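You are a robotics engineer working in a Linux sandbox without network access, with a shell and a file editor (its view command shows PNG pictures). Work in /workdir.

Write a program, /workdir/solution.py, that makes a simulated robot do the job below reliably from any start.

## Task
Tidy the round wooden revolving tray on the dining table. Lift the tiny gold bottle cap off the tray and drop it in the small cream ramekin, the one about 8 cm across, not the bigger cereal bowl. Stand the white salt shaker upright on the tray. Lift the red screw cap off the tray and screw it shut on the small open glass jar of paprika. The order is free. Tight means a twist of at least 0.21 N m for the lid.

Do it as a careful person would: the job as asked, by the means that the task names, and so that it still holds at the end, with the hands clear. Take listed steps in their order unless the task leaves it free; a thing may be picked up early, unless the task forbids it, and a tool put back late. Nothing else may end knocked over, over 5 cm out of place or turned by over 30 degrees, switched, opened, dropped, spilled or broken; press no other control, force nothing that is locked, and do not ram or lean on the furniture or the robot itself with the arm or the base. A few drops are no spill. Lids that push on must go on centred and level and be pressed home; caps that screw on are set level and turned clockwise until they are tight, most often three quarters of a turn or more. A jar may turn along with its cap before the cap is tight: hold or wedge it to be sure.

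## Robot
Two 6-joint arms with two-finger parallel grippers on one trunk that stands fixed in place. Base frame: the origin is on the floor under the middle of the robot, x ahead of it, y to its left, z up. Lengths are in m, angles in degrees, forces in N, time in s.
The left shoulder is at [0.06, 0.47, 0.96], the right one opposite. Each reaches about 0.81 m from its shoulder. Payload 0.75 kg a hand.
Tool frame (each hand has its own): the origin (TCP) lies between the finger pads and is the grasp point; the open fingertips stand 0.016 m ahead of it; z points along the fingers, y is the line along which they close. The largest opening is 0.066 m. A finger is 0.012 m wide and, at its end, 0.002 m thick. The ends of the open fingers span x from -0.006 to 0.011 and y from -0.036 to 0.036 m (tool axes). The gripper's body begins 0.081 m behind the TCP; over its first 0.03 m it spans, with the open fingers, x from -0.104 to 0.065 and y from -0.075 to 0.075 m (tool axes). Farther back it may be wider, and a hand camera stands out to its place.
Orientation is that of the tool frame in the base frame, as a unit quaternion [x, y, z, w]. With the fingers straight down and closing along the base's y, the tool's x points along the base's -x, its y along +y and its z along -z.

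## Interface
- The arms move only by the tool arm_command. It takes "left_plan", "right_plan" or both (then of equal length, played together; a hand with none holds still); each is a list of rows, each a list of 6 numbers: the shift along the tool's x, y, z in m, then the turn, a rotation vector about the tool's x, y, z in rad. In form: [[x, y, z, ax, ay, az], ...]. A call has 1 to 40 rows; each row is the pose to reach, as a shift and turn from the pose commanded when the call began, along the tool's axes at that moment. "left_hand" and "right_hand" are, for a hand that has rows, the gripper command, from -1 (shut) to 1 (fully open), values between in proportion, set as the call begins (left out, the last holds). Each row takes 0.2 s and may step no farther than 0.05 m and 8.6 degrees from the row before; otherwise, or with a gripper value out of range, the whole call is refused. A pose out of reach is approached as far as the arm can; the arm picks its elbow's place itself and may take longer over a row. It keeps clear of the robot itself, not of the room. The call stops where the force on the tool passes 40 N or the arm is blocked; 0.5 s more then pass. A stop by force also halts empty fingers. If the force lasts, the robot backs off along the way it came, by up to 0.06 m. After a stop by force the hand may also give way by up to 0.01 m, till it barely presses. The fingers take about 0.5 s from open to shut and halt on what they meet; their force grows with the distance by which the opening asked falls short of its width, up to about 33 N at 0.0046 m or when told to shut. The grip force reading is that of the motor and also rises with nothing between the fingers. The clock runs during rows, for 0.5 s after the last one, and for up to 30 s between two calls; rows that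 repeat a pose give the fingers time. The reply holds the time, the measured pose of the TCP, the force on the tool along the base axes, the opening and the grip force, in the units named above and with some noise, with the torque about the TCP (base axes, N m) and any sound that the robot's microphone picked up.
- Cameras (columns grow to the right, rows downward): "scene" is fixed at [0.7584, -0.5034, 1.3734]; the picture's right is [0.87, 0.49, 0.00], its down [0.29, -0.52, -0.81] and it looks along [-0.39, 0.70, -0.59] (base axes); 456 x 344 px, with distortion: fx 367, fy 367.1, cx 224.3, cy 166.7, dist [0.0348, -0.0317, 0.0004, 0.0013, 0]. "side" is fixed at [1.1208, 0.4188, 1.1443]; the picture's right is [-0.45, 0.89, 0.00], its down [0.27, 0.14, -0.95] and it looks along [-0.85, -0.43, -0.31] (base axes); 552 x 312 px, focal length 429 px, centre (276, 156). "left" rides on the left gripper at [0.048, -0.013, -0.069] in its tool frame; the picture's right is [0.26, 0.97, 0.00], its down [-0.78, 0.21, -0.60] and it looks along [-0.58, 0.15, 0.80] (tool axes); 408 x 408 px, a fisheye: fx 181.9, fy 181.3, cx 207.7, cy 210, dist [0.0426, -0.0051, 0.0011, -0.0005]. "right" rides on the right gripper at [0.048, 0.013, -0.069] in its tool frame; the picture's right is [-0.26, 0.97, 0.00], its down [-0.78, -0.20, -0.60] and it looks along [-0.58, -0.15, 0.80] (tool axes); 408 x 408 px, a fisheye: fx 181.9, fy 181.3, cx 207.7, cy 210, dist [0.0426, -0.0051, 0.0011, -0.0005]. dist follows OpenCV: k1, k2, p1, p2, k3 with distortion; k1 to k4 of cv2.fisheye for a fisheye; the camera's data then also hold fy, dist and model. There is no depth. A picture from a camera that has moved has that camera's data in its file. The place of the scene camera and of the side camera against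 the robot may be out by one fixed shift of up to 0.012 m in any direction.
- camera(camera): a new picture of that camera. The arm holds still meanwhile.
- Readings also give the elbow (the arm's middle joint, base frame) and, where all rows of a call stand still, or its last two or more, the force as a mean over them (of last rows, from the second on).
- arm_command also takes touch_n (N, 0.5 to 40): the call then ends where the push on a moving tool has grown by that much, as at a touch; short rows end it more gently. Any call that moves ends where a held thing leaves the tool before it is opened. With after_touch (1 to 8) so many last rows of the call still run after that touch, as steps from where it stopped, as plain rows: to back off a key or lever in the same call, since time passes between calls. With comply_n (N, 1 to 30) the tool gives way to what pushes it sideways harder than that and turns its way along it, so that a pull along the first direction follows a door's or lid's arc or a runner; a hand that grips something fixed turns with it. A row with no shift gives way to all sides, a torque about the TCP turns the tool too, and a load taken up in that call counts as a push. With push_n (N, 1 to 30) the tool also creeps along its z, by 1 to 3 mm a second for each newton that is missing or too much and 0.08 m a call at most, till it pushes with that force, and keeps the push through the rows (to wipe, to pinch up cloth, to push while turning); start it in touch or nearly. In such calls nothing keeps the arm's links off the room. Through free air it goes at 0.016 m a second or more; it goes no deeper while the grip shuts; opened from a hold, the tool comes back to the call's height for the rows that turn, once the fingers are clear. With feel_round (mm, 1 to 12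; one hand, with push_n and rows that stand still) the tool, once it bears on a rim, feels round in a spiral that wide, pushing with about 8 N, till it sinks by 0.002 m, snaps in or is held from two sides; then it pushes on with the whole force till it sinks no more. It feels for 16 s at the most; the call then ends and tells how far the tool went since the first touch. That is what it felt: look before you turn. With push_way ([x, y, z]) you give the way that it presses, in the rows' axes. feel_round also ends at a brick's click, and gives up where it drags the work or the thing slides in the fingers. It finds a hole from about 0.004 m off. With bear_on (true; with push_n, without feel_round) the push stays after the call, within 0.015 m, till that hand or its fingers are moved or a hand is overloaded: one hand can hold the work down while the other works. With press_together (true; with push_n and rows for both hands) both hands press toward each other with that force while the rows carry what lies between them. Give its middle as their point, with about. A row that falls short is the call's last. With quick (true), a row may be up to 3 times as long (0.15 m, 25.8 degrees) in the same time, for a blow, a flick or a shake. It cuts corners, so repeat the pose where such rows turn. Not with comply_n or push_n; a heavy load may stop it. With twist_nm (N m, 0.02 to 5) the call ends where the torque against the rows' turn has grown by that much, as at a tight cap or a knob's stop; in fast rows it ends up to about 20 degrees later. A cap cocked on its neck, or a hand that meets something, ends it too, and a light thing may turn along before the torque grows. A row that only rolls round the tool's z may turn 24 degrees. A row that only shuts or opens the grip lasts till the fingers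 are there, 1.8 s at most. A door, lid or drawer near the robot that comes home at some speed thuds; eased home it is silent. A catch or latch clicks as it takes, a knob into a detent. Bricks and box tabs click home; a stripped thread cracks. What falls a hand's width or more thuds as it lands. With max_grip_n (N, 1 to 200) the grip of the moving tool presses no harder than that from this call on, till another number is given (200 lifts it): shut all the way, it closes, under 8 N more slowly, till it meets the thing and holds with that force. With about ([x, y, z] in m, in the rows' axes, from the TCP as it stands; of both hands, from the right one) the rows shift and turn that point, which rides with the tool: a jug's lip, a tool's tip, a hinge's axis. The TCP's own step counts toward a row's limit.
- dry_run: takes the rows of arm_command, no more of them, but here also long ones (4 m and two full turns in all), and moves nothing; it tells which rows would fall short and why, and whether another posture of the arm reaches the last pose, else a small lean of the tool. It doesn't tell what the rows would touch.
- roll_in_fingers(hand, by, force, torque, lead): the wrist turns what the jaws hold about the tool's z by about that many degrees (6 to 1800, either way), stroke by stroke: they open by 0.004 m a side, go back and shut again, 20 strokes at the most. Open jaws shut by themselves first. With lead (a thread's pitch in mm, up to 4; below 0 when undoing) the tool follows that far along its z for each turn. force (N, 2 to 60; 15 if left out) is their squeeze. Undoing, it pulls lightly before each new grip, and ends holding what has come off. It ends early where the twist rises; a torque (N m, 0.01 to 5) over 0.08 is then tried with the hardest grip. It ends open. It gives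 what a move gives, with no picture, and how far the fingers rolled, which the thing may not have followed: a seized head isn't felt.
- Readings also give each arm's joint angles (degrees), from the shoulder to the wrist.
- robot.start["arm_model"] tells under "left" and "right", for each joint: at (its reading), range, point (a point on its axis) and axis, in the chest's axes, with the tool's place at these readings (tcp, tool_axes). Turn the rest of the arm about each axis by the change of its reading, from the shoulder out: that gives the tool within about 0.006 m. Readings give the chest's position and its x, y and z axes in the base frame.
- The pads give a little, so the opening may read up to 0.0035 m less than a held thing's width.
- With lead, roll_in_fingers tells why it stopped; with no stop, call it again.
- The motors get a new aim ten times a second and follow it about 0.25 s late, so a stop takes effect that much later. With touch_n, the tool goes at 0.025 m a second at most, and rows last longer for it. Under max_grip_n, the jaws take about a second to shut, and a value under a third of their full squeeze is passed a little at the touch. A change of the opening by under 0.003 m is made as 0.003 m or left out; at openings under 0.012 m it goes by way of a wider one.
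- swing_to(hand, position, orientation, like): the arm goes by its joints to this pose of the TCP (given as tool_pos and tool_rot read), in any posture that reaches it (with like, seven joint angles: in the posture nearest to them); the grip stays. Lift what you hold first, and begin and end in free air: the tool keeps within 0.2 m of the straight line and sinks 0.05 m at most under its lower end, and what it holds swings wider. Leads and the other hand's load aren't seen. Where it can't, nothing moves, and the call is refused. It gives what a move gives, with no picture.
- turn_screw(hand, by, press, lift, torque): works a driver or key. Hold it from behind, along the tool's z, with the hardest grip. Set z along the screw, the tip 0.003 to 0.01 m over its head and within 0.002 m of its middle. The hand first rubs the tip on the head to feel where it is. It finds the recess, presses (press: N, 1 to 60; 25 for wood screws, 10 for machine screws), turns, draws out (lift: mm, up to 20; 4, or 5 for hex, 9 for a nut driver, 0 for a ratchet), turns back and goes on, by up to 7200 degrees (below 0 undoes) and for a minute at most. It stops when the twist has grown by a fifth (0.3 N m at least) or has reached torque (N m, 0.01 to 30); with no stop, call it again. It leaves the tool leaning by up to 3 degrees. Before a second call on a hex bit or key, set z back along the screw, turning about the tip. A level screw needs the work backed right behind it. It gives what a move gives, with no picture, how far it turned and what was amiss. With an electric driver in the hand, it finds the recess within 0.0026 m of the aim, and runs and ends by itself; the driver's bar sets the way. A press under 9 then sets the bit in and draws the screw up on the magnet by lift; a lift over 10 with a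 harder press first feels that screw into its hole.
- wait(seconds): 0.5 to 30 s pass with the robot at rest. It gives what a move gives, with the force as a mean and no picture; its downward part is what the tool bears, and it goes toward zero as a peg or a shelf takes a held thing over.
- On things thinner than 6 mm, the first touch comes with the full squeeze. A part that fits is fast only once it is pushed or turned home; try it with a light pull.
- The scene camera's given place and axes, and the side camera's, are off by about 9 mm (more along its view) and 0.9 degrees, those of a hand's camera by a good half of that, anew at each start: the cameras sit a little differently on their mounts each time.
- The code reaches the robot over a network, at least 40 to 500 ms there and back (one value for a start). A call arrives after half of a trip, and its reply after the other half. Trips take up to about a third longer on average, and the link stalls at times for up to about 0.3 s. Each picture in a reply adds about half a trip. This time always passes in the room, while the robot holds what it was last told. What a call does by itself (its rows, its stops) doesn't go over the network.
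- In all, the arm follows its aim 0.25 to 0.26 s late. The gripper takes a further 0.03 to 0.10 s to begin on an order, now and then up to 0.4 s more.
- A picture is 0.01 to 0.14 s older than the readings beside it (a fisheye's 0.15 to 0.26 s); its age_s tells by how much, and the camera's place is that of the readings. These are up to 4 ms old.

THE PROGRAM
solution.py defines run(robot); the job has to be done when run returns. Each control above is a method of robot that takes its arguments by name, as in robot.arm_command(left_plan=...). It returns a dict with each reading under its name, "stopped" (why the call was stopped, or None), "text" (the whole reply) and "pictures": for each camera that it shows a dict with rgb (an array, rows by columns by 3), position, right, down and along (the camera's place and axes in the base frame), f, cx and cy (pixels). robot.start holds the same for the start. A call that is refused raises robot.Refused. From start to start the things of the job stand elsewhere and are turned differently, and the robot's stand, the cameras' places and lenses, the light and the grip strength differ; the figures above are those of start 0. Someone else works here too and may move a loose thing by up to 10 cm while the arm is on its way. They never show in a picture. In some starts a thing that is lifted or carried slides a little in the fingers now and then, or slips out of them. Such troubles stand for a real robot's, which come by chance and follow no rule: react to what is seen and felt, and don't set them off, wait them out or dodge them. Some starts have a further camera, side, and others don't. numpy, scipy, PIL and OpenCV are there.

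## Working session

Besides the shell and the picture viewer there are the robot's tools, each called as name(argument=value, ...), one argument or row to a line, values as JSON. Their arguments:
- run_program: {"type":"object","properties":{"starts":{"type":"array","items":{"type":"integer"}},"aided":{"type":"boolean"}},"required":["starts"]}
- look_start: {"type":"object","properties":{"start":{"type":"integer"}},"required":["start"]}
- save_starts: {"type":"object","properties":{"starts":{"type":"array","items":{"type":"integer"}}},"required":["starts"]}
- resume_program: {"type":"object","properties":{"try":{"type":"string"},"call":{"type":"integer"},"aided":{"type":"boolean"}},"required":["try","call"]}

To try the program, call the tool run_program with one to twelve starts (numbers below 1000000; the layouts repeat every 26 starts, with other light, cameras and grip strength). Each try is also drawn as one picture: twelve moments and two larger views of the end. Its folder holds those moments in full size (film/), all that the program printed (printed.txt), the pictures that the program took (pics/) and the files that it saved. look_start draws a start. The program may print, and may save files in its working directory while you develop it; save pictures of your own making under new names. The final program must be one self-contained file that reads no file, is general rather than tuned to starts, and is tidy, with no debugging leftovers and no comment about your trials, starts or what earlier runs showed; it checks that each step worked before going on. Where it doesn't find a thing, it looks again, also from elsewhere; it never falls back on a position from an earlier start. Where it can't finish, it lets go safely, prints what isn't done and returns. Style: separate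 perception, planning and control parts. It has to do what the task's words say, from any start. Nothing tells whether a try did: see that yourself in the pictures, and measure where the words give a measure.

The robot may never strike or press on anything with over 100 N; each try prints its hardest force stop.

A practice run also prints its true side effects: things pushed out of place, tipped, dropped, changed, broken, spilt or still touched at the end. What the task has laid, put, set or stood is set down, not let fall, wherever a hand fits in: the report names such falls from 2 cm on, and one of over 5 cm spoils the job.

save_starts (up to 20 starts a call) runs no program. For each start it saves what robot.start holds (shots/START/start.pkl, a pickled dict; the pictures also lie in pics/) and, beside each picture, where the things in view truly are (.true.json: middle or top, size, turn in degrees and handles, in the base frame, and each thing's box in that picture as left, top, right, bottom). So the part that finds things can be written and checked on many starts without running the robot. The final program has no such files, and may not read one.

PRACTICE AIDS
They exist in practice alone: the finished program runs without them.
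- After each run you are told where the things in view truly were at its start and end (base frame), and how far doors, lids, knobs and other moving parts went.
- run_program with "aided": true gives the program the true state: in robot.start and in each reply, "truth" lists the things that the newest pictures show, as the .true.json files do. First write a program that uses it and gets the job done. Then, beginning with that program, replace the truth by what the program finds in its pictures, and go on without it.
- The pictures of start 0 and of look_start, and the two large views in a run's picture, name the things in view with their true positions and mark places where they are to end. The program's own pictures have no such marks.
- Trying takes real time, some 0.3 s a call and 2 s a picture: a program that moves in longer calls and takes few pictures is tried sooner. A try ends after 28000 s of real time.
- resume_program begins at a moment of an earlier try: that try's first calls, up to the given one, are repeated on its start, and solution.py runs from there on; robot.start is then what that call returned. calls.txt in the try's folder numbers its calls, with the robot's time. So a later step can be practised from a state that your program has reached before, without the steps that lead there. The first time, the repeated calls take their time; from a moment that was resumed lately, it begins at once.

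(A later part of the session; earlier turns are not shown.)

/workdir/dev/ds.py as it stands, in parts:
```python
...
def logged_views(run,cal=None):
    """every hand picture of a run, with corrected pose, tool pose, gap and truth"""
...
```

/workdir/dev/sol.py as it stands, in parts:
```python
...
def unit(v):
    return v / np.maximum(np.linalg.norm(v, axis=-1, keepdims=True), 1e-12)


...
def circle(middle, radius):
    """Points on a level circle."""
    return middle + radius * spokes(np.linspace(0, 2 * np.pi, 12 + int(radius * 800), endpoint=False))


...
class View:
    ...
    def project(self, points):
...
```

```bash
cd /workdir/dev/src; cat f_ctrl.py
```

```text
# ======================================================================================
# Control
# ======================================================================================

class Friction:
    """How far a joint's command must lie beyond its angle: a sag, and a lag along the way it moves.

    Both are learnt, joint by joint, from where moves in free air end.
    """

    SAG = np.array([0.0, -1.2, -0.2, 0.0, -0.1, 0.0]) * DEG
    LAG = np.array([0.12, 1.05, 0.35, 0.15, 0.18, 0.18]) * DEG

    def __init__(self):
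        self.state = np.c_[self.SAG, self.LAG]
        self.doubt = np.array([np.diag([(0.5 * DEG) ** 2, (0.25 * lag) ** 2]) for lag in self.LAG])
        self.way = np.zeros(6)

    def head(self, step):
        """Notes a step of the joints; gives the way in which each now bears, from -1 to 1."""
        self.way = np.clip(self.way + step / (0.08 * DEG), -1, 1)
        return self.way

    def offset(self, way):
        return self.state[:, 0] + self.state[:, 1] * way

    def unsettle(self, sag, lag=0.0):
        self.doubt[:, 0, 0] += sag ** 2
        self.doubt[:, 1, 1] += lag ** 2

    def learn(self, shortfall, travel):
        self.unsettle((0.04 + travel) * self.LAG + 0.02 * DEG, (0.02 + 0.4 * travel) * self.LAG)
        for joint in np.flatnonzero(np.abs(self.way) == 1):
            slope, doubt = np.array([1.0, self.way[joint]]), self.doubt[joint]
            gain = doubt @ slope / (slope @ doubt @ slope + ((0.08 + travel) * DEG) ** 2)
            self.state[joint] += gain * np.clip(shortfall[joint], -2 * self.LAG[joint], 2 * self.LAG[joint])
            doubt -= np.outer(gain, slope @ doubt)
        self.state[:, 1] = np.clip(self.state[:, 1], 0.4 * self.LAG, 2 * self.LAG)


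class Arm:
    """One arm, spoken to in true poses."""

    STIFFNESS = np.array([40.0, 170.0, 150.0, 10.0, 35.0, 10.0])    # of the joints, in N m a radian

    def __init__(self, rig, side):
        self.rig, self.side = rig, side
        self.chain = rig.calibration.chains[side]
        self.friction = Friction()
        self.aim = self._read_pose()    # the pose last commanded, as the motors reckon it
        self.eye = None                 # the camera's place in the tool frame
        self.load = None

    def _reading(self, name):
        return np.array(self.rig.readings[f"{self.side}_{name}"], float)

    def _read_pose(self):
        return make_pose(self._reading("tool_pos"), Rotation.from_quat(self._reading("tool_rot")).as_matrix())

    @property
    def angles(self):
        return self.chain.blend(self._read_pose(), self._reading("joint angles")[self.chain.index] * DEG)

    @property
    def pose(self):
        return self.rig.calibration.tool_pose(self.side, self.angles)

    @property
    def shoulder(self):
        return self.chain.shoulder - self.rig.calibration.table

    @property
    def gap(self):
        return float(self._reading("finger_gap"))

    @property
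    def twist(self):
        """The torque on the tool against a clockwise roll."""
        return float(-self._reading("torque") @ self.pose[:3, 2])

    def resume(self):
        """After a stop the arm is commanded to where it stands."""
        self.aim = self._read_pose()
        self.friction.unsettle(0.5 * Friction.LAG)

    @property
    def least_slope(self):
        """How far the upper arm must rise from the shoulder, to stay off that joint's end."""
        return self.chain.least_slope - self.rig.calibration.zeros(self.side)[1] + 0.7 * DEG

    def chain_pose(self, pose):
        return self.rig.calibration.chain_pose(self.side, pose)

    def angles_for(self, pose, near):
        zeros = self.rig.calibration.zeros(self.side)
        return self.chain.solve(self.chain_pose(pose), near + zeros) - zeros

    def posture_for(self, pose):
        """The joint angles for pose with the elbow bent upward and the forearm rolled as little as can be."""
        down, left = wrist_bends(self, pose)
        towards = heading((0, 0), wrist_from_shoulder(self, pose)) * self.chain.axes[0, 2]
        return self.angles_for(pose, np.array([towards, 0, 90 * DEG, 0, np.copysign(np.hypot(down, left), down), 0]))

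    def reading_error(self, pose):
        """How far from the hand's true place the motors reckon its body, at pose."""
        read = self.chain.forward(self.posture_for(pose))[0]
        return carry(read, -0.09 * UP) - self.rig.calibration.table - carry(pose, -0.09 * UP)

    def swing(self, pose):
        """Goes to pose joint by joint, which also leads out of a full stretch and through a straight wrist."""
        for angles in np.linspace(self.angles, self.posture_for(pose), 3)[1:]:
            aim, like = self.chain.forward(angles)[0], np.zeros(7)
            like[self.chain.index] = angles / DEG
            self.friction.head(angles - self.angles)
            self.rig.call("swing_to", {self: aim}, hand=self.side, position=aim[:3, 3].tolist(), like=like.tolist(),
                          orientation=Rotation.from_matrix(aim[:3, :3]).as_quat().tolist())
        self.friction.unsettle(0.3 * Friction.LAG)

    def commands(self, poses, press):
        """The motor poses that bring the tool through the poses, pressing down with a force; the last joint angles."""
        friction, path = self.friction, [self.angles]
        for pose in poses:
            path.append(self.angles_for(pose, path[-1]))
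        before = friction.way
        offsets = [friction.offset((before + friction.head(path[1] - path[0])) / 2)]
        offsets += [friction.offset(friction.head(end - start)) for start, end in zip(path, path[1:])]
        rows = [self.chain.forward(angles + offset - press * self.chain.slopes(angles)[1][2] / self.STIFFNESS)[0]
                for angles, offset in zip(path, offsets)]
        return self._spaced(rows + rows[-1:]), path[-1]

    def _spaced(self, commands):
        """The commands with more in between, so that no row is too long."""
        result, last = [], self.aim
        for command in commands:
            step = between(last, command)
            count = int(max(np.linalg.norm(step[:3]) / 0.049, np.linalg.norm(step[3:]) / (8.5 * DEG))) + 1
            result += [nudged(last, step * (k + 1) / count) for k in range(count)]
            last = command
        return result

    def rows(self, commands):
        steps = [inverse(self.aim) @ command for command in commands]
        return [np.r_[step[:3, 3], rotvec_of(step[:3, :3])].tolist() for step in steps]

    def follow(self, poses):
        """Goes through the poses in free air."""
        self.rig.move({self: poses})

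    def go(self, pose, step=0.02):
        """Goes straight to pose in free air."""
        self.follow(line(self.pose, pose, step))

    def creep(self, poses):
        """Goes to each pose in turn, so that each move corrects the one before."""
        for pose in poses:
            self.go(pose)

    def work(self, poses, press=0.0):
        """Goes through the poses in touch with something, pressing down with a force."""
        self.rig.play({self: self.commands(poses, press)[0]})

    def _sink(self, pose, depth, step):
        """Goes down in steps through pose and on by depth; yields how far the tool sinks with each."""
        heights = np.arange(self.pose[2, 3] - pose[2, 3], -depth - step, -step)[1:]
        commands = self.commands([raised(pose, height) for height in heights], 0.0)[0]
        self.rig.play({self: commands[:-len(heights)]})
        for command in commands[-len(heights):-1]:
            height = self.pose[2, 3]
            self.rig.play({self: [command] * 2})
            yield height - self.pose[2, 3]

    def lower_to_touch(self, pose, depth):
        """Goes down through pose and on by depth at most; tells whether something has stopped the tool."""
        steps = itertools.pairwise(self._sink(pose, depth + 0.003, 0.0027))    # a joint may stick for a single step
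        return any(first + second < 0.0016 for first, second in steps)

    def lower_to(self, pose):
        """Goes down the last few millimetres to pose without passing it by much."""
        steps = self._sink(pose, 0.003, 0.001)
        while self.pose[2, 3] > pose[2, 3] + 0.0005 and next(steps, None) is not None:
            pass

    def relax(self):
        """Commands the joints to where they stand, so that they bear neither way against their friction."""
        self.friction.way = np.zeros(6)
        self.rig.play({self: self._spaced([self.chain.forward(self.angles + self.friction.offset(0))[0]])})

    def roll(self, angle, advance):
        """Rolls the hand clockwise about its fingers and moves it along them."""
        self.rig.play({self: self._spaced([self.aim @ make_pose(advance * UP, turn(angle * UP))])})

    def settle(self, pose, within=0.001, tries=4):
        """Corrects the command until the tool truly stands at pose, in free air."""
        for _ in range(tries):
            error = between(self.pose, pose)
            if np.linalg.norm(error[:3] * (1, 1, 0.5)) < within and np.linalg.norm(error[3:]) < 10 * within:
                return
            self.go(pose)

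    def grip(self, gap):
        """Opens or shuts the fingers to gap while the arm stands."""
        self.rig.play({self: [self.aim] * 2}, **{f"{self.side}_hand": float(np.clip(2 * gap / FULL_GAP - 1, -1, 1))})

    def holds(self, shape):
        """Whether the shut fingers stand as far apart as the thing is wide."""
        return 1.3 * shape.radius < self.gap < 2 * shape.radius + 0.004

    def check_load(self):
        if self.load and not self.holds(self.load.shape):
            raise Trouble(f"the {self.load.shape.name} slipped out of the fingers")

    def look(self):
        view = self.rig.picture(self.side)
        self.place_view(view, self.angles, self.gap)
        return view

    def place_view(self, view, angles, gap):
        """Puts a picture taken at these joint angles where its camera truly was."""
        tool = self.rig.calibration.tool_pose(self.side, angles)
        view.pose = self.rig.calibration.camera_pose(self.side, angles, view.pose)
        view.hide_hand(tool, gap, self.load is not None)
        self.eye = carry(inverse(tool), view.eye)


class Rig:
    """The robot: its readings, its calibration and its two arms."""

    CHUNK = 40

    def __init__(self, robot):
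        self.robot = robot
        self.readings = dict(robot.start)
        chest = np.array(robot.start["chest position"])
        self.calibration = Calibration({side: Chain(robot.start["arm_model"][side], chest) for side in SIDES})
        self.arms = {side: Arm(self, side) for side in SIDES}

    def picture(self, camera):
        return View(self.robot.camera(camera=camera)["pictures"][camera])

    def move(self, paths):
        """Takes arms along their paths together, through free air."""
        for tries_left in (2, 1, 0):
            starts = {arm: arm.pose for arm in paths}
            plans = {arm: arm.commands(poses, 0.0) for arm, poses in paths.items()}
            try:
                self.play({arm: plan[0] for arm, plan in plans.items()})
                break
            except ForceStop:
                # Near a straight elbow the joints' friction alone can read as a push; a real one stops it again.
                if not (tries_left and any(arm.angles[2] < 60 * DEG for arm in paths)):
                    raise
                paths = {arm: poses[np.argmin([np.linalg.norm(between(arm.pose, pose)) for pose in poses]):]
                         for arm, poses in paths.items()}
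        for arm, (_, angles) in plans.items():
            arm.friction.learn(angles - arm.angles, np.linalg.norm(between(starts[arm], arm.pose)[:3]))

    def play(self, commands, **options):
        """Plays lists of motor poses, one for each arm that is to move."""
        count = max(map(len, commands.values()))
        commands = {arm: poses + poses[-1:] * (count - len(poses)) for arm, poses in commands.items()}
        for first in range(0, count, self.CHUNK):
            parts = {arm: poses[first:first + self.CHUNK] for arm, poses in commands.items()}
            plans = {f"{arm.side}_plan": arm.rows(part) for arm, part in parts.items()}
            self.call("arm_command", {arm: part[-1] for arm, part in parts.items()}, **plans, **options)

    def call(self, control, aims, **arguments):
        """Makes a call that moves arms to new aims."""
        try:
            reply = getattr(self.robot, control)(**arguments)
        except self.robot.Refused as refusal:
            raise Trouble(f"a move was refused ({refusal})") from refusal
        self.readings.update(reply)
        stop = reply["stopped"] or next((key for key in reply if "out of reach" in key), None)
        for arm, aim in aims.items():
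            if stop:
                arm.resume()
            else:
                arm.aim = aim
        if stop:
            raise (ForceStop if "passed its limit" in stop else Trouble)(f"a move was stopped ({stop})")
```

```bash
cd /workdir/dev/src; sed -n 1,320p g_job.py
```

```text
# ======================================================================================
# The job
# ======================================================================================

class Handler:
    """Finding, taking and leaving things, each with its check."""

    def __init__(self, robot):
        self.rig, self.scene = Rig(robot), Scene()
        self.arms = list(self.rig.arms.values())
        self.misses = Counter()    # how often the fingers have missed each thing
        self.tray_turn = 0.0

    # ---- moving ----

    def other(self, arm):
        return next(other for other in self.arms if other is not arm)

    def travel(self, arm, goal):
        """Takes the hand to goal, over whatever stands in the way."""
        way = self.scene.route(arm, goal)
        summit = np.argmax(np.round([pose[2, 3] for pose in way], 4))
        if way[0][2, 3] > arm.pose[2, 3] + 0.003:
            arm.go(way[0])
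        for leg in (way[:summit + 1], way[summit:]):    # the trailing arm must be up before it goes on
            if len(leg) > 1:
                arm.follow(thinned(leg, 0.02 if arm.load else 0.04))
        if abs(way[-1][2, 3] - goal[2, 3]) > 0.003:
            arm.go(goal)
        arm.check_load()

    def park(self, arm):
        home = survey_pose(arm, SURVEY[-1])
        if wrist_bends(arm, arm.pose)[0] < LEAST_BEND / 2 or arm.angles[4] < 0:
            arm.go(within_reach(arm, raised(arm.pose, max(0.22 - arm.pose[2, 3], 0))))
            arm.swing(home)
        elif np.linalg.norm(between(arm.pose, home)[:3]) > 0.05:
            self.travel(arm, home)

    # ---- looking ----

    def survey_shots(self):
        """Moves the hands over the table; gives their pictures with the joint angles, as read."""
        stops = [(self.arms, stop) for stop in SURVEY]
        stops += [([arm], stop) for arm in self.arms for stop in SURVEY_ALONE + SURVEY[-1:]]
        shots = []
        for arms, stop in stops:
            self.rig.move({arm: arc(arm, arm.pose, survey_pose(arm, stop)) for arm in arms})
            if len(arms) > 1 or stop in SURVEY_ALONE:
                shots += [(arm.side, arm.angles, self.rig.picture(arm.side)) for arm in arms]
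        return shots

    def placed(self, shots):
        for side, angles, view in shots:
            self.rig.arms[side].place_view(view, angles, self.rig.arms[side].gap)
        return [view for _, _, view in shots]

    def note(self, shape, views, middle=Scene.MIDDLE, half=Scene.HALF):
        """Notes where many pictures show a thing; tells whether they do."""
        place, score = self.scene.best_place(shape, views, middle, half, 0.002)
        if score > 0.4 * from_afar(shape).convincing:
            self.scene.places[shape] = place
        return shape in self.scene.places

    def survey(self):
        """Calibrates the arms and cameras, and notes where everything stands."""
        for arm in self.arms:
            if arm.angles[2] < 30 * DEG:
                arm.swing(survey_pose(arm, SURVEY[0]))
        shots = self.survey_shots()
        if self.rig.calibration.fit(shots) < 300:
            raise Trouble("the hand cameras show too little to calibrate by")
        views = self.placed(shots)
        if not self.note(TRAY, views):
            raise Trouble("the tray is not to be seen")
        for shape in (LID, CAP):
            self.note(shape, views, self.scene.places[TRAY], (TRAY.edge[1],) * 2)
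        for shape in (RAMEKIN, SHAKER, JAR):
            self.note(shape, views)
        grid = level_grid(Scene.MIDDLE, Scene.HALF, 0.005)
        inside = 0.005 * table_margin(views, grid, self.scene.places[TRAY]) > JAR.radius + 0.013
        self.scene.standing_room = grid[::2, ::2][inside[::2, ::2]]

    def spot(self, shape, view, reach=0.125):
        """Notes where one picture shows a thing, near where it was last seen; gives that place or None."""
        expected = self.scene.places[shape]
        place, score = self.scene.best_place(shape, [view], expected, (reach, reach), 0.001)
        if place is None or score < shape.convincing * (0.6 if apart(place, expected) < 0.012 else 1):
            return None
        self.scene.places[shape], self.scene.ruled_out = place, []
        return place

    def look_round(self, shape):
        """Looks for a thing from several sides above where it was last seen; tells whether it is there."""
        place = self.scene.places[shape]
        arm = min(self.arms, key=lambda arm: (arm.load is None, apart(arm.shoulder, place)))
        self.park(self.other(arm))
        for yaw in (0, 70, -70):
            self.travel(arm, vantage(arm, place, yaw * DEG))
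            if self.spot(shape, arm.look(), 0.16) is not None:
                return True
        return False

    def search(self, shape):
        """Finds a thing that is not where it was, first near by, then all over the table."""
        if shape in self.scene.places and self.look_round(shape):
            return
        self.scene.places.pop(shape, None)
        if any(arm.load for arm in self.arms):
            raise Trouble(f"the {shape.name} is not where it was")
        for arm in self.arms:
            self.park(arm)
        views = self.placed(self.survey_shots())
        self.scene.ruled_out = []
        while len(self.scene.ruled_out) < 4 and self.note(shape, views):
            if self.look_round(shape):
                return
            self.scene.ruled_out.append(self.scene.places.pop(shape))
        raise Trouble(f"the {shape.name} is not to be seen")

    def whereabouts(self, shape):
        if shape not in self.scene.places:
            self.search(shape)
        return self.scene.places[shape]

    def stands(self, shape, place, within):
        """Whether a thing is seen standing at place."""
        return self.look_round(shape) and apart(self.scene.places[shape], place) < within

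    # ---- taking ----

    def approach(self, shape, plan):
        """Brings an open hand close to a thing, looking anew on the way; gives the choice that plan makes for it."""
        close = BITES[shape].look
        height = far = max(close, 0.09)
        for _ in range(6):
            expected = self.whereabouts(shape)
            choice = plan(expected)
            if not choice:
                raise Trouble(f"no hand gets at the {shape.name}")
            self.park(self.other(choice.arm))
            self.travel(choice.arm, lookout(choice.arm, choice.pose, height))
            place = self.spot(shape, choice.arm.look())
            if place is None:
                self.search(shape)
            elif height == close and np.linalg.norm(place - expected) < 0.006:
                return choice._replace(pose=make_pose(place - expected) @ choice.pose)
            height = close if place is not None and apart(place, expected) < 0.02 else far
        raise Trouble(f"the {shape.name} is not found twice in one place")

    def straddle_flat(self, arm, shape, pose):
        """Sets the fingertips either side of a flat thing, just clear of the ground, which they first feel for."""
        expected = self.scene.places[shape]
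        arm.grip(BITES[shape].gap)
        arm.creep(raised(pose, height) for height in (0.018, 0.011))
        if not arm.lower_to_touch(pose, 0.016):
            raise Trouble(f"the fingertips met nothing beside the {shape.name}")
        error = lowest_tip(arm.pose) - expected[2]
        arm.go(raised(arm.pose, 0.016))
        view = arm.look()
        if error > 0.01 or self.spot(shape, view, 0.007) is None:
            self.withdraw(arm, BITES[shape].gap)
            raise Trouble(f"the {shape.name} is no longer between the fingers")
        self.rig.calibration.felt(arm.side, error)
        place = self.scene.places[shape] = pinpoint(shape, view, self.scene.places[shape])
        pose = make_pose(place - expected + (place[2] + 0.0013 - lowest_tip(pose)) * UP) @ pose
        arm.creep(raised(pose, height) for height in (0.009, 0.004))
        arm.lower_to(pose)

    def straddle_tall(self, arm, shape, pose):
        """Brings the fingers either side of a tall thing, as long as it is seen to stay there."""
        for distance in (0.06, 0.04, 0.02):
            arm.go(backed(arm, pose, distance))
            if not shows(shape, arm.look(), self.scene.places[shape]):
                self.withdraw(arm)
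                raise Trouble(f"the {shape.name} is no longer before the fingers")
        arm.creep(backed(arm, pose, distance) for distance in (0.008, 0.0))

    def pick(self, shape, plan):
        """Grips a thing in the way that plan chooses for its place; gives that choice."""
        choice = self.approach(shape, plan)
        arm, pose = choice.arm, choice.pose
        (self.straddle_flat if shape.height < 0.02 else self.straddle_tall)(arm, shape, pose)
        arm.grip(0)
        if not arm.holds(shape):
            self.misses[shape] += 1
            self.withdraw(arm, BITES[shape].gap)
            raise Trouble(f"the fingers missed the {shape.name}")
        place = self.scene.places.pop(shape)
        arm.load = Load(shape, place, stance(arm, pose)[3], wrist_bends(arm, pose),
                        arm.pose[2, 3] - place[2], inverse(arm.pose) @ make_pose(place))
        return choice

    def fetch(self, shape, plan, most_tilt):
        """Grips a thing by plan(arm, place, most_tilt); if no hand can, the thing is first brought nearer."""
        def direct(place):
            return cheapest(plan(arm, place, most_tilt) for arm in self.arms)

        def handover(place):
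            return cheapest(self.scene.transfer(arm, shape, place, spots, most_tilt) for arm in self.arms)

        if self.misses[shape] > 1 and self.tray_angle(self.whereabouts(shape)):
            self.turn_tray(self.tray_angle(self.scene.places[shape]))
        for _ in range(3):
            place = self.whereabouts(shape)
            if direct(place):
                break
            spots = list(itertools.islice(filter(direct, self.scene.handover_spots(self.arms, shape)[:30]), 0, 12, 4))
            if handover(place):
                choice = self.pick(shape, handover)
                self.set_down(choice.arm, choice.detail)
            elif self.tray_angle(place):
                self.turn_tray(self.tray_angle(place))
        return self.pick(shape, direct)

    # ---- leaving ----

    def withdraw(self, arm, gap=FULL_GAP):
        """Opens the hand and draws it back."""
        arm.grip(gap)
        arm.load = None
        arm.go(backed(arm, arm.pose, 0.06))
        if gap < FULL_GAP:
            arm.grip(FULL_GAP)

    def land(self, arm, pose):
        """Lowers the held thing through pose until it stands, and lets go of it."""
        shape = arm.load.shape
        if not arm.lower_to_touch(pose, 0.02):
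            raise Trouble(f"the {shape.name} met nothing to stand on")
        place = carry(arm.pose, arm.load.foot[:3, 3])
        self.scene.places[shape] = np.r_[place[:2], self.scene.ground(place)]
        arm.relax()
        self.withdraw(arm, BITES[shape].gap)

    def set_down(self, arm, place):
        """Carries the held thing to place and stands it there."""
        choice = self.scene.leave(arm, place)
        if not choice:
            raise Trouble(f"there is no room to set the {arm.load.shape.name} down")
        pose = raised(choice.pose, place[2] + arm.load.hang - choice.pose[2, 3])
        self.travel(arm, raised(pose, 0.022))
        arm.go(raised(pose, 0.015))
        self.land(arm, pose)

    def let_go(self):
        """Frees both hands safely, the higher one first; what one still holds is set down."""
        for arm in sorted(self.arms, key=lambda arm: -arm.pose[2, 3]):
            load = arm.load
            if load and arm.holds(load.shape):
                if load.shape is CAPPED_JAR:
                    self.land(arm, raised(arm.pose, -0.004))
                else:
                    self.set_down(arm, load.origin)
            elif load or arm.gap < FULL_GAP - 0.003:
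                if load:
                    self.scene.places[load.shape] = arm.pose[:3, 3] * (1, 1, 0)
                arm.relax()
                self.withdraw(arm, FULL_GAP if load else HOLD_GAP)
        for arm in sorted(self.arms, key=lambda arm: -arm.pose[2, 3]):
            self.park(arm)

    # ---- the revolving tray ----

    def tray_angle(self, place):
        """How far to turn the tray to bring place nearer to a shoulder; 0 if that is of no use."""
        tray = self.scene.places[TRAY]
        shoulder = min((arm.shoulder for arm in self.arms), key=lambda shoulder: apart(shoulder, tray))
        angle = wrap(heading(tray, shoulder) - heading(tray, place))
        useful = place[2] > 0 and apart(place, tray) > 0.02 and abs(angle) > 25 * DEG and apart(place, shoulder) > 0.57
        return np.clip(angle, -90 * DEG, 90 * DEG) if useful else 0.0

    def turn_tray(self, angle):
        """Takes the tray round anticlockwise with a light press of the shut fingertips."""
        choice = cheapest(self.scene.tray_stroke(arm, angle) for arm in self.arms)
        if not choice:
            raise Trouble("no hand can turn the tray")
        arm, tray = choice.arm, self.scene.places[TRAY]
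        self.park(self.other(arm))
        self.travel(arm, raised(choice.pose, 0.04))
        arm.grip(0.004)
        arm.go(raised(choice.pose, 0.012))
        if not arm.lower_to_touch(choice.pose, 0.014):
            raise Trouble("the fingertips did not meet the tray")
        poses = [raised(pose, arm.pose[2, 3] - choice.pose[2, 3]) for pose in choice.detail]
        arm.work([arm.pose], press=4)
        arm.work(poses, press=4)
        arm.go(raised(arm.pose, 0.04))
        arm.grip(FULL_GAP)
        self.tray_turn += angle
        for shape, place in self.scene.places.items():
            if place[2] > 0:
                self.scene.places[shape] = carry(swivel(tray, angle * UP), place)

    def turn_tray_back(self):
        while abs(wrap(self.tray_turn)) > 5 * DEG:
            self.turn_tray(np.clip(-wrap(self.tray_turn), -90 * DEG, 90 * DEG))


class Job(Handler):
    """The three steps of the job."""

    # Where to aim, relative to the jar's mouth as seen, each time the red cap has landed on the rim.
    AIMS = np.vstack([np.zeros((2, 3)), 0.0018 * spokes(np.array([0, 180, 60, 240, 120, 300]) * DEG)])
    SEATED_LID = 0.0895         # the height of the red cap's foot over the neck, before it is turned
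    THREAD_LEAD = 0.0046 / (2 * np.pi)
    LEAST_TURN = 150 * DEG      # a red cap that stops sooner is cocked
    SNUG, TIGHT = 0.2, 0.38     # twists in N m, read at the wrist

    def __init__(self, robot):
        super().__init__(robot)
        self.jar_home = None
        self.lid_origin = None
        self.lid_turn = 0.0
        self.lid_seated = self.lid_tight = self.cap_lifted = False

    # ---- the red cap ----

    def close_jar(self):
        if self.lid_seated and CAPPED_JAR not in self.scene.places:
```

```bash
cd /workdir/dev/src; sed -n 321,600p g_job.py
```

```text
            self.lid_seated = self.lid_tight
            self.search(CAPPED_JAR)
            self.lid_seated = True
        if not self.lid_seated:
            self.seat_lid()
        if not self.lid_tight:
            holder = self.hold_jar()
            self.screw(self.other(holder), holder)
            self.let_go()

    def restore_jar(self):
        """Puts the jar back if it had to be moved."""
        if self.lid_seated:
            if apart(self.whereabouts(CAPPED_JAR), self.jar_home) > 0.015:
                self.shift_jar(self.jar_home)
            if not self.stands(CAPPED_JAR, self.jar_home, 0.03):
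                self.search(CAPPED_JAR)
                raise Trouble("the jar does not stand in its place")

    def seat_lid(self):
        """Fetches the red cap and sets it level over the jar's neck."""
        self.whereabouts(JAR)
        arm = self.fetch(LID, self.scene.lid_transfer, 33).arm
        self.lid_origin = arm.load.origin
        for offset in self.AIMS:
            jar, seat = self.aim_at_mouth(arm)
            poses = hooking_poses(arm, make_pose(offset) @ seat, jar + offset + JAR.height * UP)
            self.travel(arm, raised(poses[0], 0.028))
            arm.creep(raised(poses[0], height) for height in (0.016, 0.009, 0.004))
            arm.check_load()
            arm.lower_to(poses[0])
            for pose in poses[1:]:
                arm.work([pose])
            arm.lower_to_touch(poses[-1], 0.012)
            arm.check_load()
            if seat[2, 3] - arm.pose[2, 3] > 0.0065:
                self.scene.places[CAPPED_JAR] = self.scene.places.pop(JAR)
                self.jar_home = jar if self.jar_home is None else self.jar_home
                self.lid_turn, self.lid_seated = 0.0, True
                arm.relax()
                self.withdraw(arm)
                return
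            arm.go(raised(seat, 0.025))
        raise Trouble("the red cap does not go over the jar's neck")

    def aim_at_mouth(self, arm):
        """Measures the jar and the held red cap in one picture; gives the jar's place and the pose with rim on rim."""
        for _ in range(6):
            expected = self.scene.places[JAR]
            seat = self.scene.leave(arm, expected + JAR.height * UP)
            overlook = self.scene.overlook(arm, expected, seat.pose) if seat else None
            if overlook is None:
                raise Trouble("the hand with the red cap does not get at the jar")
            self.travel(arm, overlook)
            arm.settle(overlook, 0.002, tries=1)
            view = arm.look()
            if self.spot(JAR, view) is None:
                self.search(JAR)
                continue
            jar = jar_axis(view, self.scene.places[JAR])
            if jar is None or apart(jar, view.eye) > 0.004:
                continue
            lid = lid_from_above(view, arm.pose @ arm.load.foot)
            if lid is None:
                raise Trouble("the red cap has shifted in the fingers")
            self.scene.places[JAR] = jar
            foot = inverse(arm.pose) @ lid
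            shift = jar + JAR.height * UP - (seat.pose @ foot)[:3, 3]
            hang = seat.pose[2, 3] + shift[2] - JAR.height
            if abs(hang - arm.load.hang) > 0.0025:    # else the height that was felt at the grip is the better one
                arm.load = arm.load._replace(hang=hang, foot=foot)
            shift[2] += arm.load.hang - hang
            return jar, make_pose(shift) @ seat.pose
        raise Trouble("the jar's mouth is not seen clearly")

    def shift_jar(self, goal):
        """Moves the jar to goal, gripped by its body and kept just above the table."""
        arm = self.pick(CAPPED_JAR, lambda place: cheapest(self.scene.shift(arm, place, goal) for arm in self.arms)).arm
        start, take = arm.load.origin, arm.pose
        way = self.scene.jar_way(start, goal)
        if way is None:
            raise Trouble("the jar's way is blocked")
        poses = [make_pose(point - start) @ take for point in way]
        arm.go(raised(take, 0.007))
        arm.follow([raised(pose, 0.007) for pose in poses[1:]])
        arm.check_load()
        self.land(arm, poses[-1])

    def hold_jar(self):
        """Has one hand take the jar from the side, where the other can get at it from above; gives that hand."""
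        for patience in (12, 20, 30, 40, 60):
            station = self.scene.station(self.arms, patience)
            if not station:
                break
            if station.detail is not None:
                self.shift_jar(station.detail)
            elif self.flank_jar(station):
                station.arm.relax()
                station.arm.grip(0)
                if not station.arm.holds(JAR):
                    raise Trouble("the second hand missed the jar")
                return station.arm
        raise Trouble("there is no place where both hands get at the jar")

    def flank_jar(self, hold):
        """Brings a level hand's fingers either side of the jar, correcting by sight; tells whether it reaches."""
        arm, jar = hold.arm, self.scene.places[CAPPED_JAR]
        self.park(self.other(arm))
        arm.swing(within_reach(arm, raised(backed(arm, hold.pose, 0.085), 0.11)))
        arm.grip(HOLD_GAP)
        for distance in (0.085, 0.05):
            arm.go(backed(arm, hold.pose, distance))
            shift = lid_from_beside(arm.look(), jar + self.SEATED_LID * UP)
            if shift is None:
                self.park(arm)
                self.search(CAPPED_JAR)
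                return False
            self.rig.calibration.level_errors[arm.side] += shift
            hold = self.scene.hold(arm, jar)
            if not hold:
                self.park(arm)
                return False
        arm.creep(backed(arm, hold.pose, distance) for distance in (0.04, 0.022, 0.01, 0.0))
        return True

    def screw(self, arm, holder):
        """Turns the red cap on the held jar clockwise, stroke by stroke, until it is tight."""
        jar, snug = self.scene.places[CAPPED_JAR], False
        first, last = screwing_stroke(arm, jar, holder)
        self.travel(arm, within_reach(arm, raised(screwing_pose(arm, jar, first), 0.04)))
        arm.grip(SCREW_GAP)
        while self.lid_turn < 900 * DEG:
            self.grip_lid_on_jar(arm, first)
            arm.roll(0, 0.004)
            while stance(arm, arm.pose)[4] > last + 8 * DEG:
                angle = (6 if snug else 16) * DEG
                arm.roll(angle, angle * self.THREAD_LEAD)
                self.lid_turn += angle
                snug = arm.twist > self.SNUG
                if arm.twist > self.TIGHT:
                    if self.lid_turn < self.LEAST_TURN:
                        self.take_lid_off(arm, holder, first, last)
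                        raise Trouble("the red cap sat cocked on the jar")
                    self.lid_tight = True
                    return
            self.let_lid_go(arm, first)
        self.lid_turn = self.LEAST_TURN
        raise Trouble("the red cap does not get tight")

    def grip_lid_on_jar(self, arm, yaw):
        grid, scores = score_places(CAPPED_JAR, [arm.look()], self.scene.places[CAPPED_JAR], (0.02, 0.02), 0.0005)
        if scores.max() < 0.6 * CAPPED_JAR.convincing:
            raise Trouble("the red cap is not seen on the held jar")
        jar = self.scene.places[CAPPED_JAR] = grid.reshape(-1, 3)[scores.argmax()]
        pose = raised(screwing_pose(arm, jar, yaw), -np.clip(self.lid_turn * self.THREAD_LEAD, 0, 0.003))
        arm.creep(raised(pose, height) for height in (0.018, 0.008, 0.0))
        arm.grip(0)
        if not arm.holds(LID):
            raise Trouble("the fingers missed the red cap on the held jar")

    def let_lid_go(self, arm, yaw):
        """Opens the fingers, lifts them off the red cap and rolls the hand to yaw."""
        arm.relax()
        arm.grip(SCREW_GAP)
        arm.go(raised(arm.pose, 0.025))
        above = raised(screwing_pose(arm, self.scene.places[CAPPED_JAR], yaw), 0.035)
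        arm.follow(arc(arm, arm.pose, within_reach(arm, above)))

    def take_lid_off(self, arm, holder, first, last):
        """Undoes what the red cap has been turned, lifts it off and frees the jar."""
        while True:
            angle = first - stance(arm, arm.pose)[4]
            arm.relax()
            arm.roll(-angle, -angle * self.THREAD_LEAD)
            self.lid_turn -= angle
            if self.lid_turn < -20 * DEG:
                break
            self.let_lid_go(arm, last)
            self.grip_lid_on_jar(arm, last)
        foot = self.scene.places[CAPPED_JAR] + self.SEATED_LID * UP
        arm.load = Load(LID, self.lid_origin, 0.0, wrist_bends(arm, arm.pose),
                        arm.pose[2, 3] - foot[2], inverse(arm.pose) @ make_pose(foot))
        self.scene.places[JAR], self.lid_seated = self.scene.places.pop(CAPPED_JAR), False
        arm.go(within_reach(arm, raised(arm.pose, 0.04)))
        holder.relax()
        self.withdraw(holder, HOLD_GAP)
        self.park(holder)

    # ---- the bottle cap ----

    def drop_cap(self):
        self.whereabouts(RAMEKIN)
        if self.cap_lifted and self.cap_in_ramekin():
            return
        drops = {arm: self.scene.drop(arm) for arm in self.arms}
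        arm = self.fetch(CAP, lambda arm, place, most_tilt: drops[arm] and cheapest(
            self.scene.grip(arm, CAP, place, tilt) for tilt in tilts_to(most_tilt)), 42).arm
        self.cap_lifted = True
        for _ in range(5):
            expected, choice = self.scene.places[RAMEKIN], self.scene.drop(arm)
            if not choice:
                raise Trouble("the hand with the bottle cap does not get at the ramekin")
            self.travel(arm, lookout(arm, choice.pose, 0.06))
            place = self.spot(RAMEKIN, arm.look())
            if place is None:
                self.search(RAMEKIN)
            elif apart(place, expected) < 0.012:
                break
        else:
            raise Trouble("the ramekin is not found twice in one place")
        pose = make_pose(place - expected) @ choice.pose
        arm.creep(raised(pose, height) for height in (0.03, 0.012, 0.0))
        arm.grip(BITES[CAP].gap)
        arm.load = None
        arm.go(raised(pose, 0.03))
        arm.grip(FULL_GAP)
        if not self.cap_in_ramekin():
            self.scene.places[CAP] = place
            raise Trouble("the bottle cap is not in the ramekin")

    def cap_in_ramekin(self):
        """Looks into the ramekin with the nearer hand."""
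        self.search(RAMEKIN)
        place = self.scene.places[RAMEKIN]
        arm = min(self.arms, key=lambda arm: apart(arm.pose[:3, 3], place))
        return gold_share(arm.look(), place) > 0.01

    # ---- the salt shaker ----

    def stand_shaker(self):
        middle = self.scene.places[TRAY] + TRAY_FLOOR * UP

        def plan(arm, place, most_tilt):
            goals = [middle + offset * spokes(heading(middle, arm.shoulder)) for offset in (0, 0.03, 0.05)]
            return self.scene.transfer(arm, SHAKER, place, goals, most_tilt)

        choice = self.fetch(SHAKER, plan, 72)
        self.set_down(choice.arm, choice.detail)
        if not self.stands(SHAKER, middle, 0.066):
            raise Trouble("the salt shaker does not stand on the tray")


def free_hands(job):
    """Lets go of everything and parks the arms, in spite of trouble on the way."""
    for _ in range(3):
        with contextlib.suppress(Trouble):
            return job.let_go()


def attempt(job, step, undone):
    """Does a step, freeing the hands and trying again after trouble; tells whether it got done."""
    for _ in range(6):
        try:
            step()
            return True
        except Trouble as trouble:
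            reason = trouble
        free_hands(job)
    print(f"Not done: {undone}, because {reason}.")
    return False


def run(robot):
    job = Job(robot)
    if attempt(job, job.survey, "nothing has been tidied"):
        attempt(job, job.close_jar, "the red cap is not screwed shut on the jar")
        attempt(job, job.restore_jar, "the jar is not back in its place")
        attempt(job, job.drop_cap, "the bottle cap is not in the ramekin")
        attempt(job, job.turn_tray_back, "the tray is not turned back")
        attempt(job, job.stand_shaker, "the salt shaker does not stand on the tray")
        free_hands(job)
```

```bash
cd /workdir; ls runs | tail -30; cat dev/tr.sh; cat dev/tracer.py; cat dev/ds.py; dev/tr.sh 032_start118 190 225 200
```

```text
026_start19
026_start21
026_start22
026_start6
027_start1
027_start10
027_start17
027_start22
028_start1
028_start17
029_start1
029_start10
029_start19
030_start1
030_start10
030_start19
031_start1
031_start10
031_start2
031_start21
031_start23
031_start6
032_start104
032_start108
032_start109
032_start116
032_start117
032_start118
032_start119
032_start120
#!/bin/bash
# tr.sh run first last : the trace between two calls
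awk -v a=$2 -v b=$3 '{ if (match($0,/\[[0-9]+ [0-9.]+s\]/)) n=substr($0,RSTART+1,RLENGTH)+0; if (n>=a && n<=b) print }' /workdir/runs/$1/trace.txt | grep -v "> park\|cam {" | sed -E "s/^ +//; s/ +/ /g; s/\[ /[/g; s/'(left|right)_hand'/h/" | cut -c1-${4:-130}
"""dev only: wraps the program with a call log and a trace"""
import sys,pickle,functools,traceback,copy,time
sys.path.insert(0,'/workdir/dev')
import numpy as np
np.set_printoptions(precision=1,suppress=True,linewidth=220)
K={'tray':'middle of the revolving tray','bottle cap':'bottle cap','red cap':'lid','jar':'spice jar','capped jar':'spice jar','ramekin':'ramekin','salt shaker':'salt shaker'}
class Rec:
    def __init__(s,robot,out):
        s.r=robot; s.start=robot.start; s.Refused=robot.Refused; s.log=[('start',{},robot.start)]; s.truth={}; s.seen(robot.start); s.out=out; s.t=0; s.job=None; s.extra=[]
    def seen(s,r):
        for t in r.get('truth') or []: s.truth[t['name']]=t
    def __getattr__(s,n):
        f=getattr(s.r,n)
        def g(**kw):
            try: r=f(**kw)
            except Exception as e:
                s.out('  ! %s refused: %s'%(n,e)); raise
            s.log.append((n,kw,r)); s.seen(r); s.t=r.get('time',s.t)
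            s.extra.append((len(s.log)-1,dict(copy.deepcopy(s.job.rig.calibration.length_errors),level=copy.deepcopy(s.job.rig.calibration.level_errors)) if s.job else {}))
            o=[]
            for side in ('left','right'):
                if side+'_plan' in kw or kw.get('hand')==side:
                    try:
                        a=s.job.rig.arms[side]; s.job.rig.readings.update(r); P=a.pose; st=s.S.stance(a,P)
                        o.append('%s p%s t%.0f y%.0f l%.0f F%s T%.2f g%.1f'%(side[0],P[:3,3]*1000,*(st[3:]/s.S.DEG),np.round(r[side+'_force']).astype(int),a.twist,a.gap*1000))
                    except Exception as e: o.append(repr(e))
            opts={k:v for k,v in kw.items() if not k.endswith('_plan')}
            rows=max([len(v) for k,v in kw.items() if k.endswith('_plan')],default=0)
            notes=[(k,v) for k,v in r.items() if 'reach' in k or 'sound' in k or 'heard' in k]
            s.out('  [%d %.1fs] %s%s %s %s %s %s'%(len(s.log)-1,s.t,n[:3],rows or '',{k:(round(v,2) if isinstance(v,float) else v) for k,v in opts.items() if not isinstance(v,list)} or '',' | '.join(o),('STOP '+r['stopped'][:90]) if r.get('stopped') else '',notes or ''))
            return r
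        return g
def show(S,v):
    if isinstance(v,S.Shape): return v.name
    if isinstance(v,S.Arm): return v.side
    if isinstance(v,S.Choice): return 'Choice(%.0f %s t%.0f y%.0f)'%(v.cost,v.arm.side,*(S.stance(v.arm,v.pose)[3:5]/S.DEG))
    if isinstance(v,np.ndarray) and v.shape==(4,4): return 'P'+str(v[:3,3]*1000)
    if isinstance(v,np.ndarray) and v.shape==(3,): return str(v*1000)
    if isinstance(v,(float,np.floating)): return '%.3f'%v
    if isinstance(v,tuple) and not hasattr(v,'_fields'): return '('+' '.join(show(S,x) for x in v)+')'
    if isinstance(v,(bool,np.bool_,int,str,type(None))): return str(v)
    return '.'
def traced(S,robot,main=None):
    f=open('trace.txt','w'); depth=[0]
    def out(t): f.write(' '*depth[0]+t+'\n'); f.flush()
    rec=Rec(robot,out); rec.S=S
    def wrap(owner,name,quiet=False):
        g=getattr(owner,name)
        @functools.wraps(g)
        def h(*a,**k):
            t='%s(%s)'%(name,' '.join(x for x in (show(S,x) for x in a) if x!='.'))
            if not quiet: out('> '+t); depth[0]+=1
            try: r=g(*a,**k)
            except S.Trouble as e:
                if not quiet: depth[0]-=1
                if not getattr(e,'told',0): e.told=1; out('TROUBLE in %s: %s'%(t,e)); print('[%d] T: %s'%(len(rec.log)-1,e))
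                raise
            if not quiet: depth[0]-=1
            if quiet or r is not None:
                extra=''
                if name=='best_place':
                    tr=rec.truth.get(K.get(a[1].name)); t='best_place(%s)'%a[1].name
                    if tr and r[0] is not None: extra=' err %s'%((r[0][:2]-np.array(tr.get('centre',tr.get('top')))[:2])*1000)
                out('= %s -> %s%s'%(t if quiet else name,show(S,r),extra))
            return r
        setattr(owner,name,h)
    for c in (S.Handler,S.Job):
        for n,g in list(vars(c).items()):
            if callable(g) and not isinstance(g,staticmethod) and not n.startswith('_') and n not in ('other','placed','whereabouts','spot','note','tray_angle','travel','park','withdraw'): wrap(c,n)
    wrap(S.Scene,'best_place',True); wrap(S.Scene,'station',True); wrap(S.Calibration,'fit',True)
    for n in getattr(S,'TRACE',('jar_axis','lid_from_above','lid_from_beside','gold_share','screwing_stroke','pinpoint')):
        if hasattr(S,n): wrap(S,n,True)
    init=S.Job.__init__
    def init2(self,r): rec.job=self; init(self,r)
    S.Job.__init__=init2
    try: (main or S.run)(rec)
    except Exception: out(traceback.format_exc()); print(traceback.format_exc()[-700:])
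    finally:
        print('calls',len(rec.log),'pics',sum(n=='camera' for n,_,_ in rec.log),'time %.0f'%rec.t)
        j=rec.job
        pickle.dump(dict(log=rec.log,extra=rec.extra,values=j.rig.calibration.values,places={k.name:v for k,v in j.scene.places.items()}),open('log.pkl','wb'))
import pickle,glob,sys,numpy as np,cv2
sys.path.insert(0,'/workdir/dev')
from sol import *
np.set_printoptions(precision=2,suppress=True,linewidth=200)
def mk(d):
    v=View.__new__(View); v.__dict__.update(d); return v
def prep(v,gap=0.066):
    v.clear=np.ones(v.rgb.shape[:2],np.uint8); v.hide_hand(v.tool,gap,False)
def load(run):
    D=pickle.load(open(f'/workdir/runs/{run}/log.pkl','rb')); st=D['log'][0][2]
    chest=np.array(st['chest position']); cal=Calibration({s:Chain(st['arm_model'][s],chest) for s in SIDES}); cal.values=D['values']
    sv=[]
    for s,q,d in D['shots']:
        v=mk(dict(d)); v.pose=cal.camera_pose(s,q,v.pose); v.side=s; v.tool=cal.tool_pose(s,q); prep(v); sv.append(v)
    cu=[]
    for n,s,p,d,t in D.get('views',[]):
        v=mk(d); v.side=s; v.tool=p; v.name=n; v.truth=t; prep(v); cu.append(v)
    return dict(cal=cal,survey=sv,close=cu,truth=D.get('truth0'),start=st,D=D)
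RUNS=sorted(r.split('/')[-1] for r in glob.glob('/workdir/runs/018_*') if '.' not in r.split('/')[-1])
def logged_views(run,cal=None):
    """every hand picture of a run, with corrected pose, tool pose, gap and truth"""
    D=pickle.load(open(f'/workdir/runs/{run}/log.pkl','rb')); st=dict(D['log'][0][2]); chest=np.array(st['chest position'])
    cal=Calibration({s:Chain(st['arm_model'][s],chest) for s in SIDES}); cal.values=D['values']; out=[]; T={}
    for i,(n,kw,r) in enumerate(D['log']):
        st.update(r); x=dict(D.get('extra',[])).get(i,{})
        if 'level' in x: cal.level_errors=x['level']; cal.length_errors={s:x[s] for s in SIDES}
        for t in r.get('truth') or []: T[t['name']]=t
        if n=='camera' and kw['camera'] in SIDES:
            s=kw['camera']; ch=cal.chains[s]; q=ch.blend(make_pose(st[s+'_tool_pos'],Rotation.from_quat(st[s+'_tool_rot']).as_matrix()),np.array(st[s+'_joint angles'])[ch.index]*DEG)
            v=View(r['pictures'][s]); v.pose=cal.camera_pose(s,q,v.pose); v.tool=cal.tool_pose(s,q); v.gap=st[s+'_finger_gap']; v.hide_hand(v.tool,v.gap,v.gap<0.042); v.call=i; v.side=s; v.truth=dict(T); out.append(v)
    return out
= best_place(bottle cap) -> ([584. 7. 27.] 0.430) err [-9. 5.]
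> search(bottle cap)
> look_round(bottle cap)
[191 262.5s] arm6 l p[544.2 102.3 191.8] t14 y0 l0 F[11 -8 -4] T0.02 g65.9 
[192 263.9s] arm4 l p[559.3 90.6 193.8] t23 y0 l0 F[9 -6 -4] T0.01 g65.9 
= best_place(bottle cap) -> ([587. 2. 27.] 0.560) err [-6. -0.]
= look_round -> True
[194 265.7s] arm5 l p[580. 7.3 141.2] t39 y0 l0 F[-17 15 2] T-0.00 g65.9 
[195 266.9s] arm3 l p[580.2 6.9 128.6] t39 y0 l-0 F[0 1 4] T0.05 g65.9 
= best_place(bottle cap) -> ([586. 3. 27.] 0.737) err [-7. 1.]
[197 268.4s] arm3 l p[579.9 8.4 125.4] t39 y-0 l0 F[15 -14 -4] T0.06 g65.9 
[198 270.0s] arm5 l p[581. 9.5 80.4] t39 y-0 l0 F[3 -2 6] T0.01 g65.9 
= best_place(bottle cap) -> ([584. 3. 27.] 0.655) err [-9. 1.]
= approach -> Choice(45 left t39 y0)
> straddle_flat(left bottle cap P[577.9 8.4 40.1])
[200 271.4s] arm2 {h: 0.3} l p[581.1 10.8 76.8] t39 y-0 l0 F[-10 9 3] T0.07 g42.9 
[201 272.6s] arm3 l p[578.8 8.8 56.2] t39 y0 l0 F[-8 6 5] T-0.10 g42.9 
[202 273.8s] arm3 l p[578.2 9. 51.2] t39 y0 l0 F[-1 2 5] T-0.01 g42.9 
[203 274.7s] arm2 l p[577.8 8.7 49.3] t39 y0 l0 F[0 2 6] T0.02 g42.9 
[204 275.7s] arm2 l p[576.9 9.1 43.9] t38 y0 l0 F[-12 11 5] T0.02 g42.9 
[205 276.7s] arm2 l p[577.8 7.6 43.9] t39 y0 l-0 F[-7 5 5] T-0.02 g42.9 
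[206 277.7s] arm2 l p[578.3 6.8 43.8] t39 y0 l-0 F[-19 16 6] T0.01 g42.9 
[207 278.8s] arm3 l p[576.3 5.9 56.4] t39 y0 l-0 F[21 -19 -6] T-0.08 g42.9 
= best_place(bottle cap) -> ([578. 7. 27.] 0.161) err [-15. 5.]
[209 280.0s] arm2 {h: 0.3} l p[576.3 5.8 56.7] t39 y0 l-0 F[19 -16 -8] T-0.03 g42.9 
[210 281.8s] arm6 l p[556.9 20.8 113.7] t39 y0 l-0 F[19 -17 -5] T-0.03 g42.9 
[211 282.9s] arm2 {h: 1.0} l p[556.4 20.7 113.6] t39 y0 l-0 F[17 -15 -7] T-0.08 g65.9 
TROUBLE in straddle_flat(left bottle cap P[577.9 8.4 40.1]): the bottle cap is no longer between the fingers
> let_go()
[212 284.1s] arm3 l p[555.7 19.9 118.6] t39 y1 l-0 F[8 -7 -7] T-0.07 g65.9 
[213 288.3s] arm18 l p[318.7 465. 333.3] t3 y-0 l-0 F[13 0 4] T0.08 g65.9 
[214 289.5s] arm3 l p[310.7 471.3 325.4] t0 y-0 l-1 F[-1 -1 3] T-0.01 g65.9 
> drop_cap()
> fetch(bottle cap 42)
> pick(bottle cap)
> approach(bottle cap)
[215 294.0s] arm17 l p[578.4 7.3 128.7] t39 y0 l0 F[-21 19 0] T0.04 g65.9 
= best_place(bottle cap) -> ([586. 2. 27.] 0.732) err [-7. -0.]
[217 295.5s] arm3 l p[580.9 4.7 130.8] t39 y0 l0 F[2 -2 3] T-0.02 g65.9 
[218 297.0s] arm5 l p[579.9 6. 78.3] t39 y-0 l-0 F[3 -3 5] T0.01 g65.9 
= best_place(bottle cap) -> ([584. 3. 27.] 0.677) err [-9. 1.]
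= approach -> Choice(45 left t39 y0)
> straddle_flat(left bottle cap P[577.9 8.4 40.1])
[220 298.5s] arm2 {h: 0.3} l p[579.7 6.3 76.3] t39 y0 l-0 F[5 -4 5] T-0.04 g42.9 
[221 299.6s] arm3 l p[579.3 8.8 60. ] t39 y0 l0 F[3 -2 6] T0.02 g42.9 
[222 300.8s] arm3 l p[578.1 9.2 51.6] t39 y0 l0 F[0 -1 5] T-0.02 g42.9 
[223 301.8s] arm2 l p[578.7 8.1 49.2] t39 y0 l0 F[-18 15 6] T-0.05 g42.9 
[224 302.8s] arm2 l p[578.7 8.1 47.1] t39 y0 l0 F[-16 12 6] T-0.02 g42.9 
[225 303.7s] arm2 l p[578.5 8.2 44. ] t39 y0 l0 F[-18 14 5] T-0.06 g42.9 
```

```bash
cd /workdir/dev; rm -f /tmp/a.png; cat > /tmp/v.py <<'E'
from ds import *
V=logged_views('032_start118')
sel=[v for v in V if v.call in (199,208,219) or 226<=v.call<=231]
ims=[]
for v in sel[:4]:
    im=v.rgb.copy(); im[v.clear==0]=(im[v.clear==0]*0.6+np.array([0,0,60])).astype(np.uint8)
    im=cv2.resize(im,None,fx=2,fy=2,interpolation=cv2.INTER_CUBIC)
    for p in v.project(circle(np.array([.584,.003,.032]),0.0138)): cv2.circle(im,(int(p[0]*2),int(p[1]*2)),1,(0,255,0),-1)
    c=v.project(np.array([.584,.003,.032]))*2
    x,y=int(c[0]),int(c[1]); im=cv2.copyMakeBorder(im,200,200,200,200,0)
    ims.append(im[y:y+400,x:x+400]); print(v.call, unit(v.eye-np.array([.584,.003,.032])), np.linalg.norm(v.eye-np.array([.584,.003,.032])))
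cv2.imwrite('/tmp/a.png',np.hstack(ims)[...,::-1])
E
PYTHONPATH=/workdir/dev python3 /tmp/v.py
```

```text
Traceback (most recent call last):
  File "/tmp/v.py", line 1, in <module>
    from ds import *
  File "/workdir/dev/ds.py", line 1, in <module>
    import pickle,glob,sys,numpy as np,cv2
ModuleNotFoundError: No module named 'cv2'
```

View /tmp/a.png

```text
The path /tmp/a.png does not exist. Please provide a valid path.
```

```bash
cd /workdir/dev; echo $PYTHONPATH; PYTHONPATH=/workdir/dev:$PYTHONPATH python3 /tmp/v.py
```

```text
199 [-0.64  0.47  0.61] 0.10926082247157011
208 [-0.76  0.48  0.45] 0.09801564054762117
219 [-0.66  0.44  0.61] 0.10712688223865073
229 [-0.76  0.53  0.37] 0.09501909910491797
```

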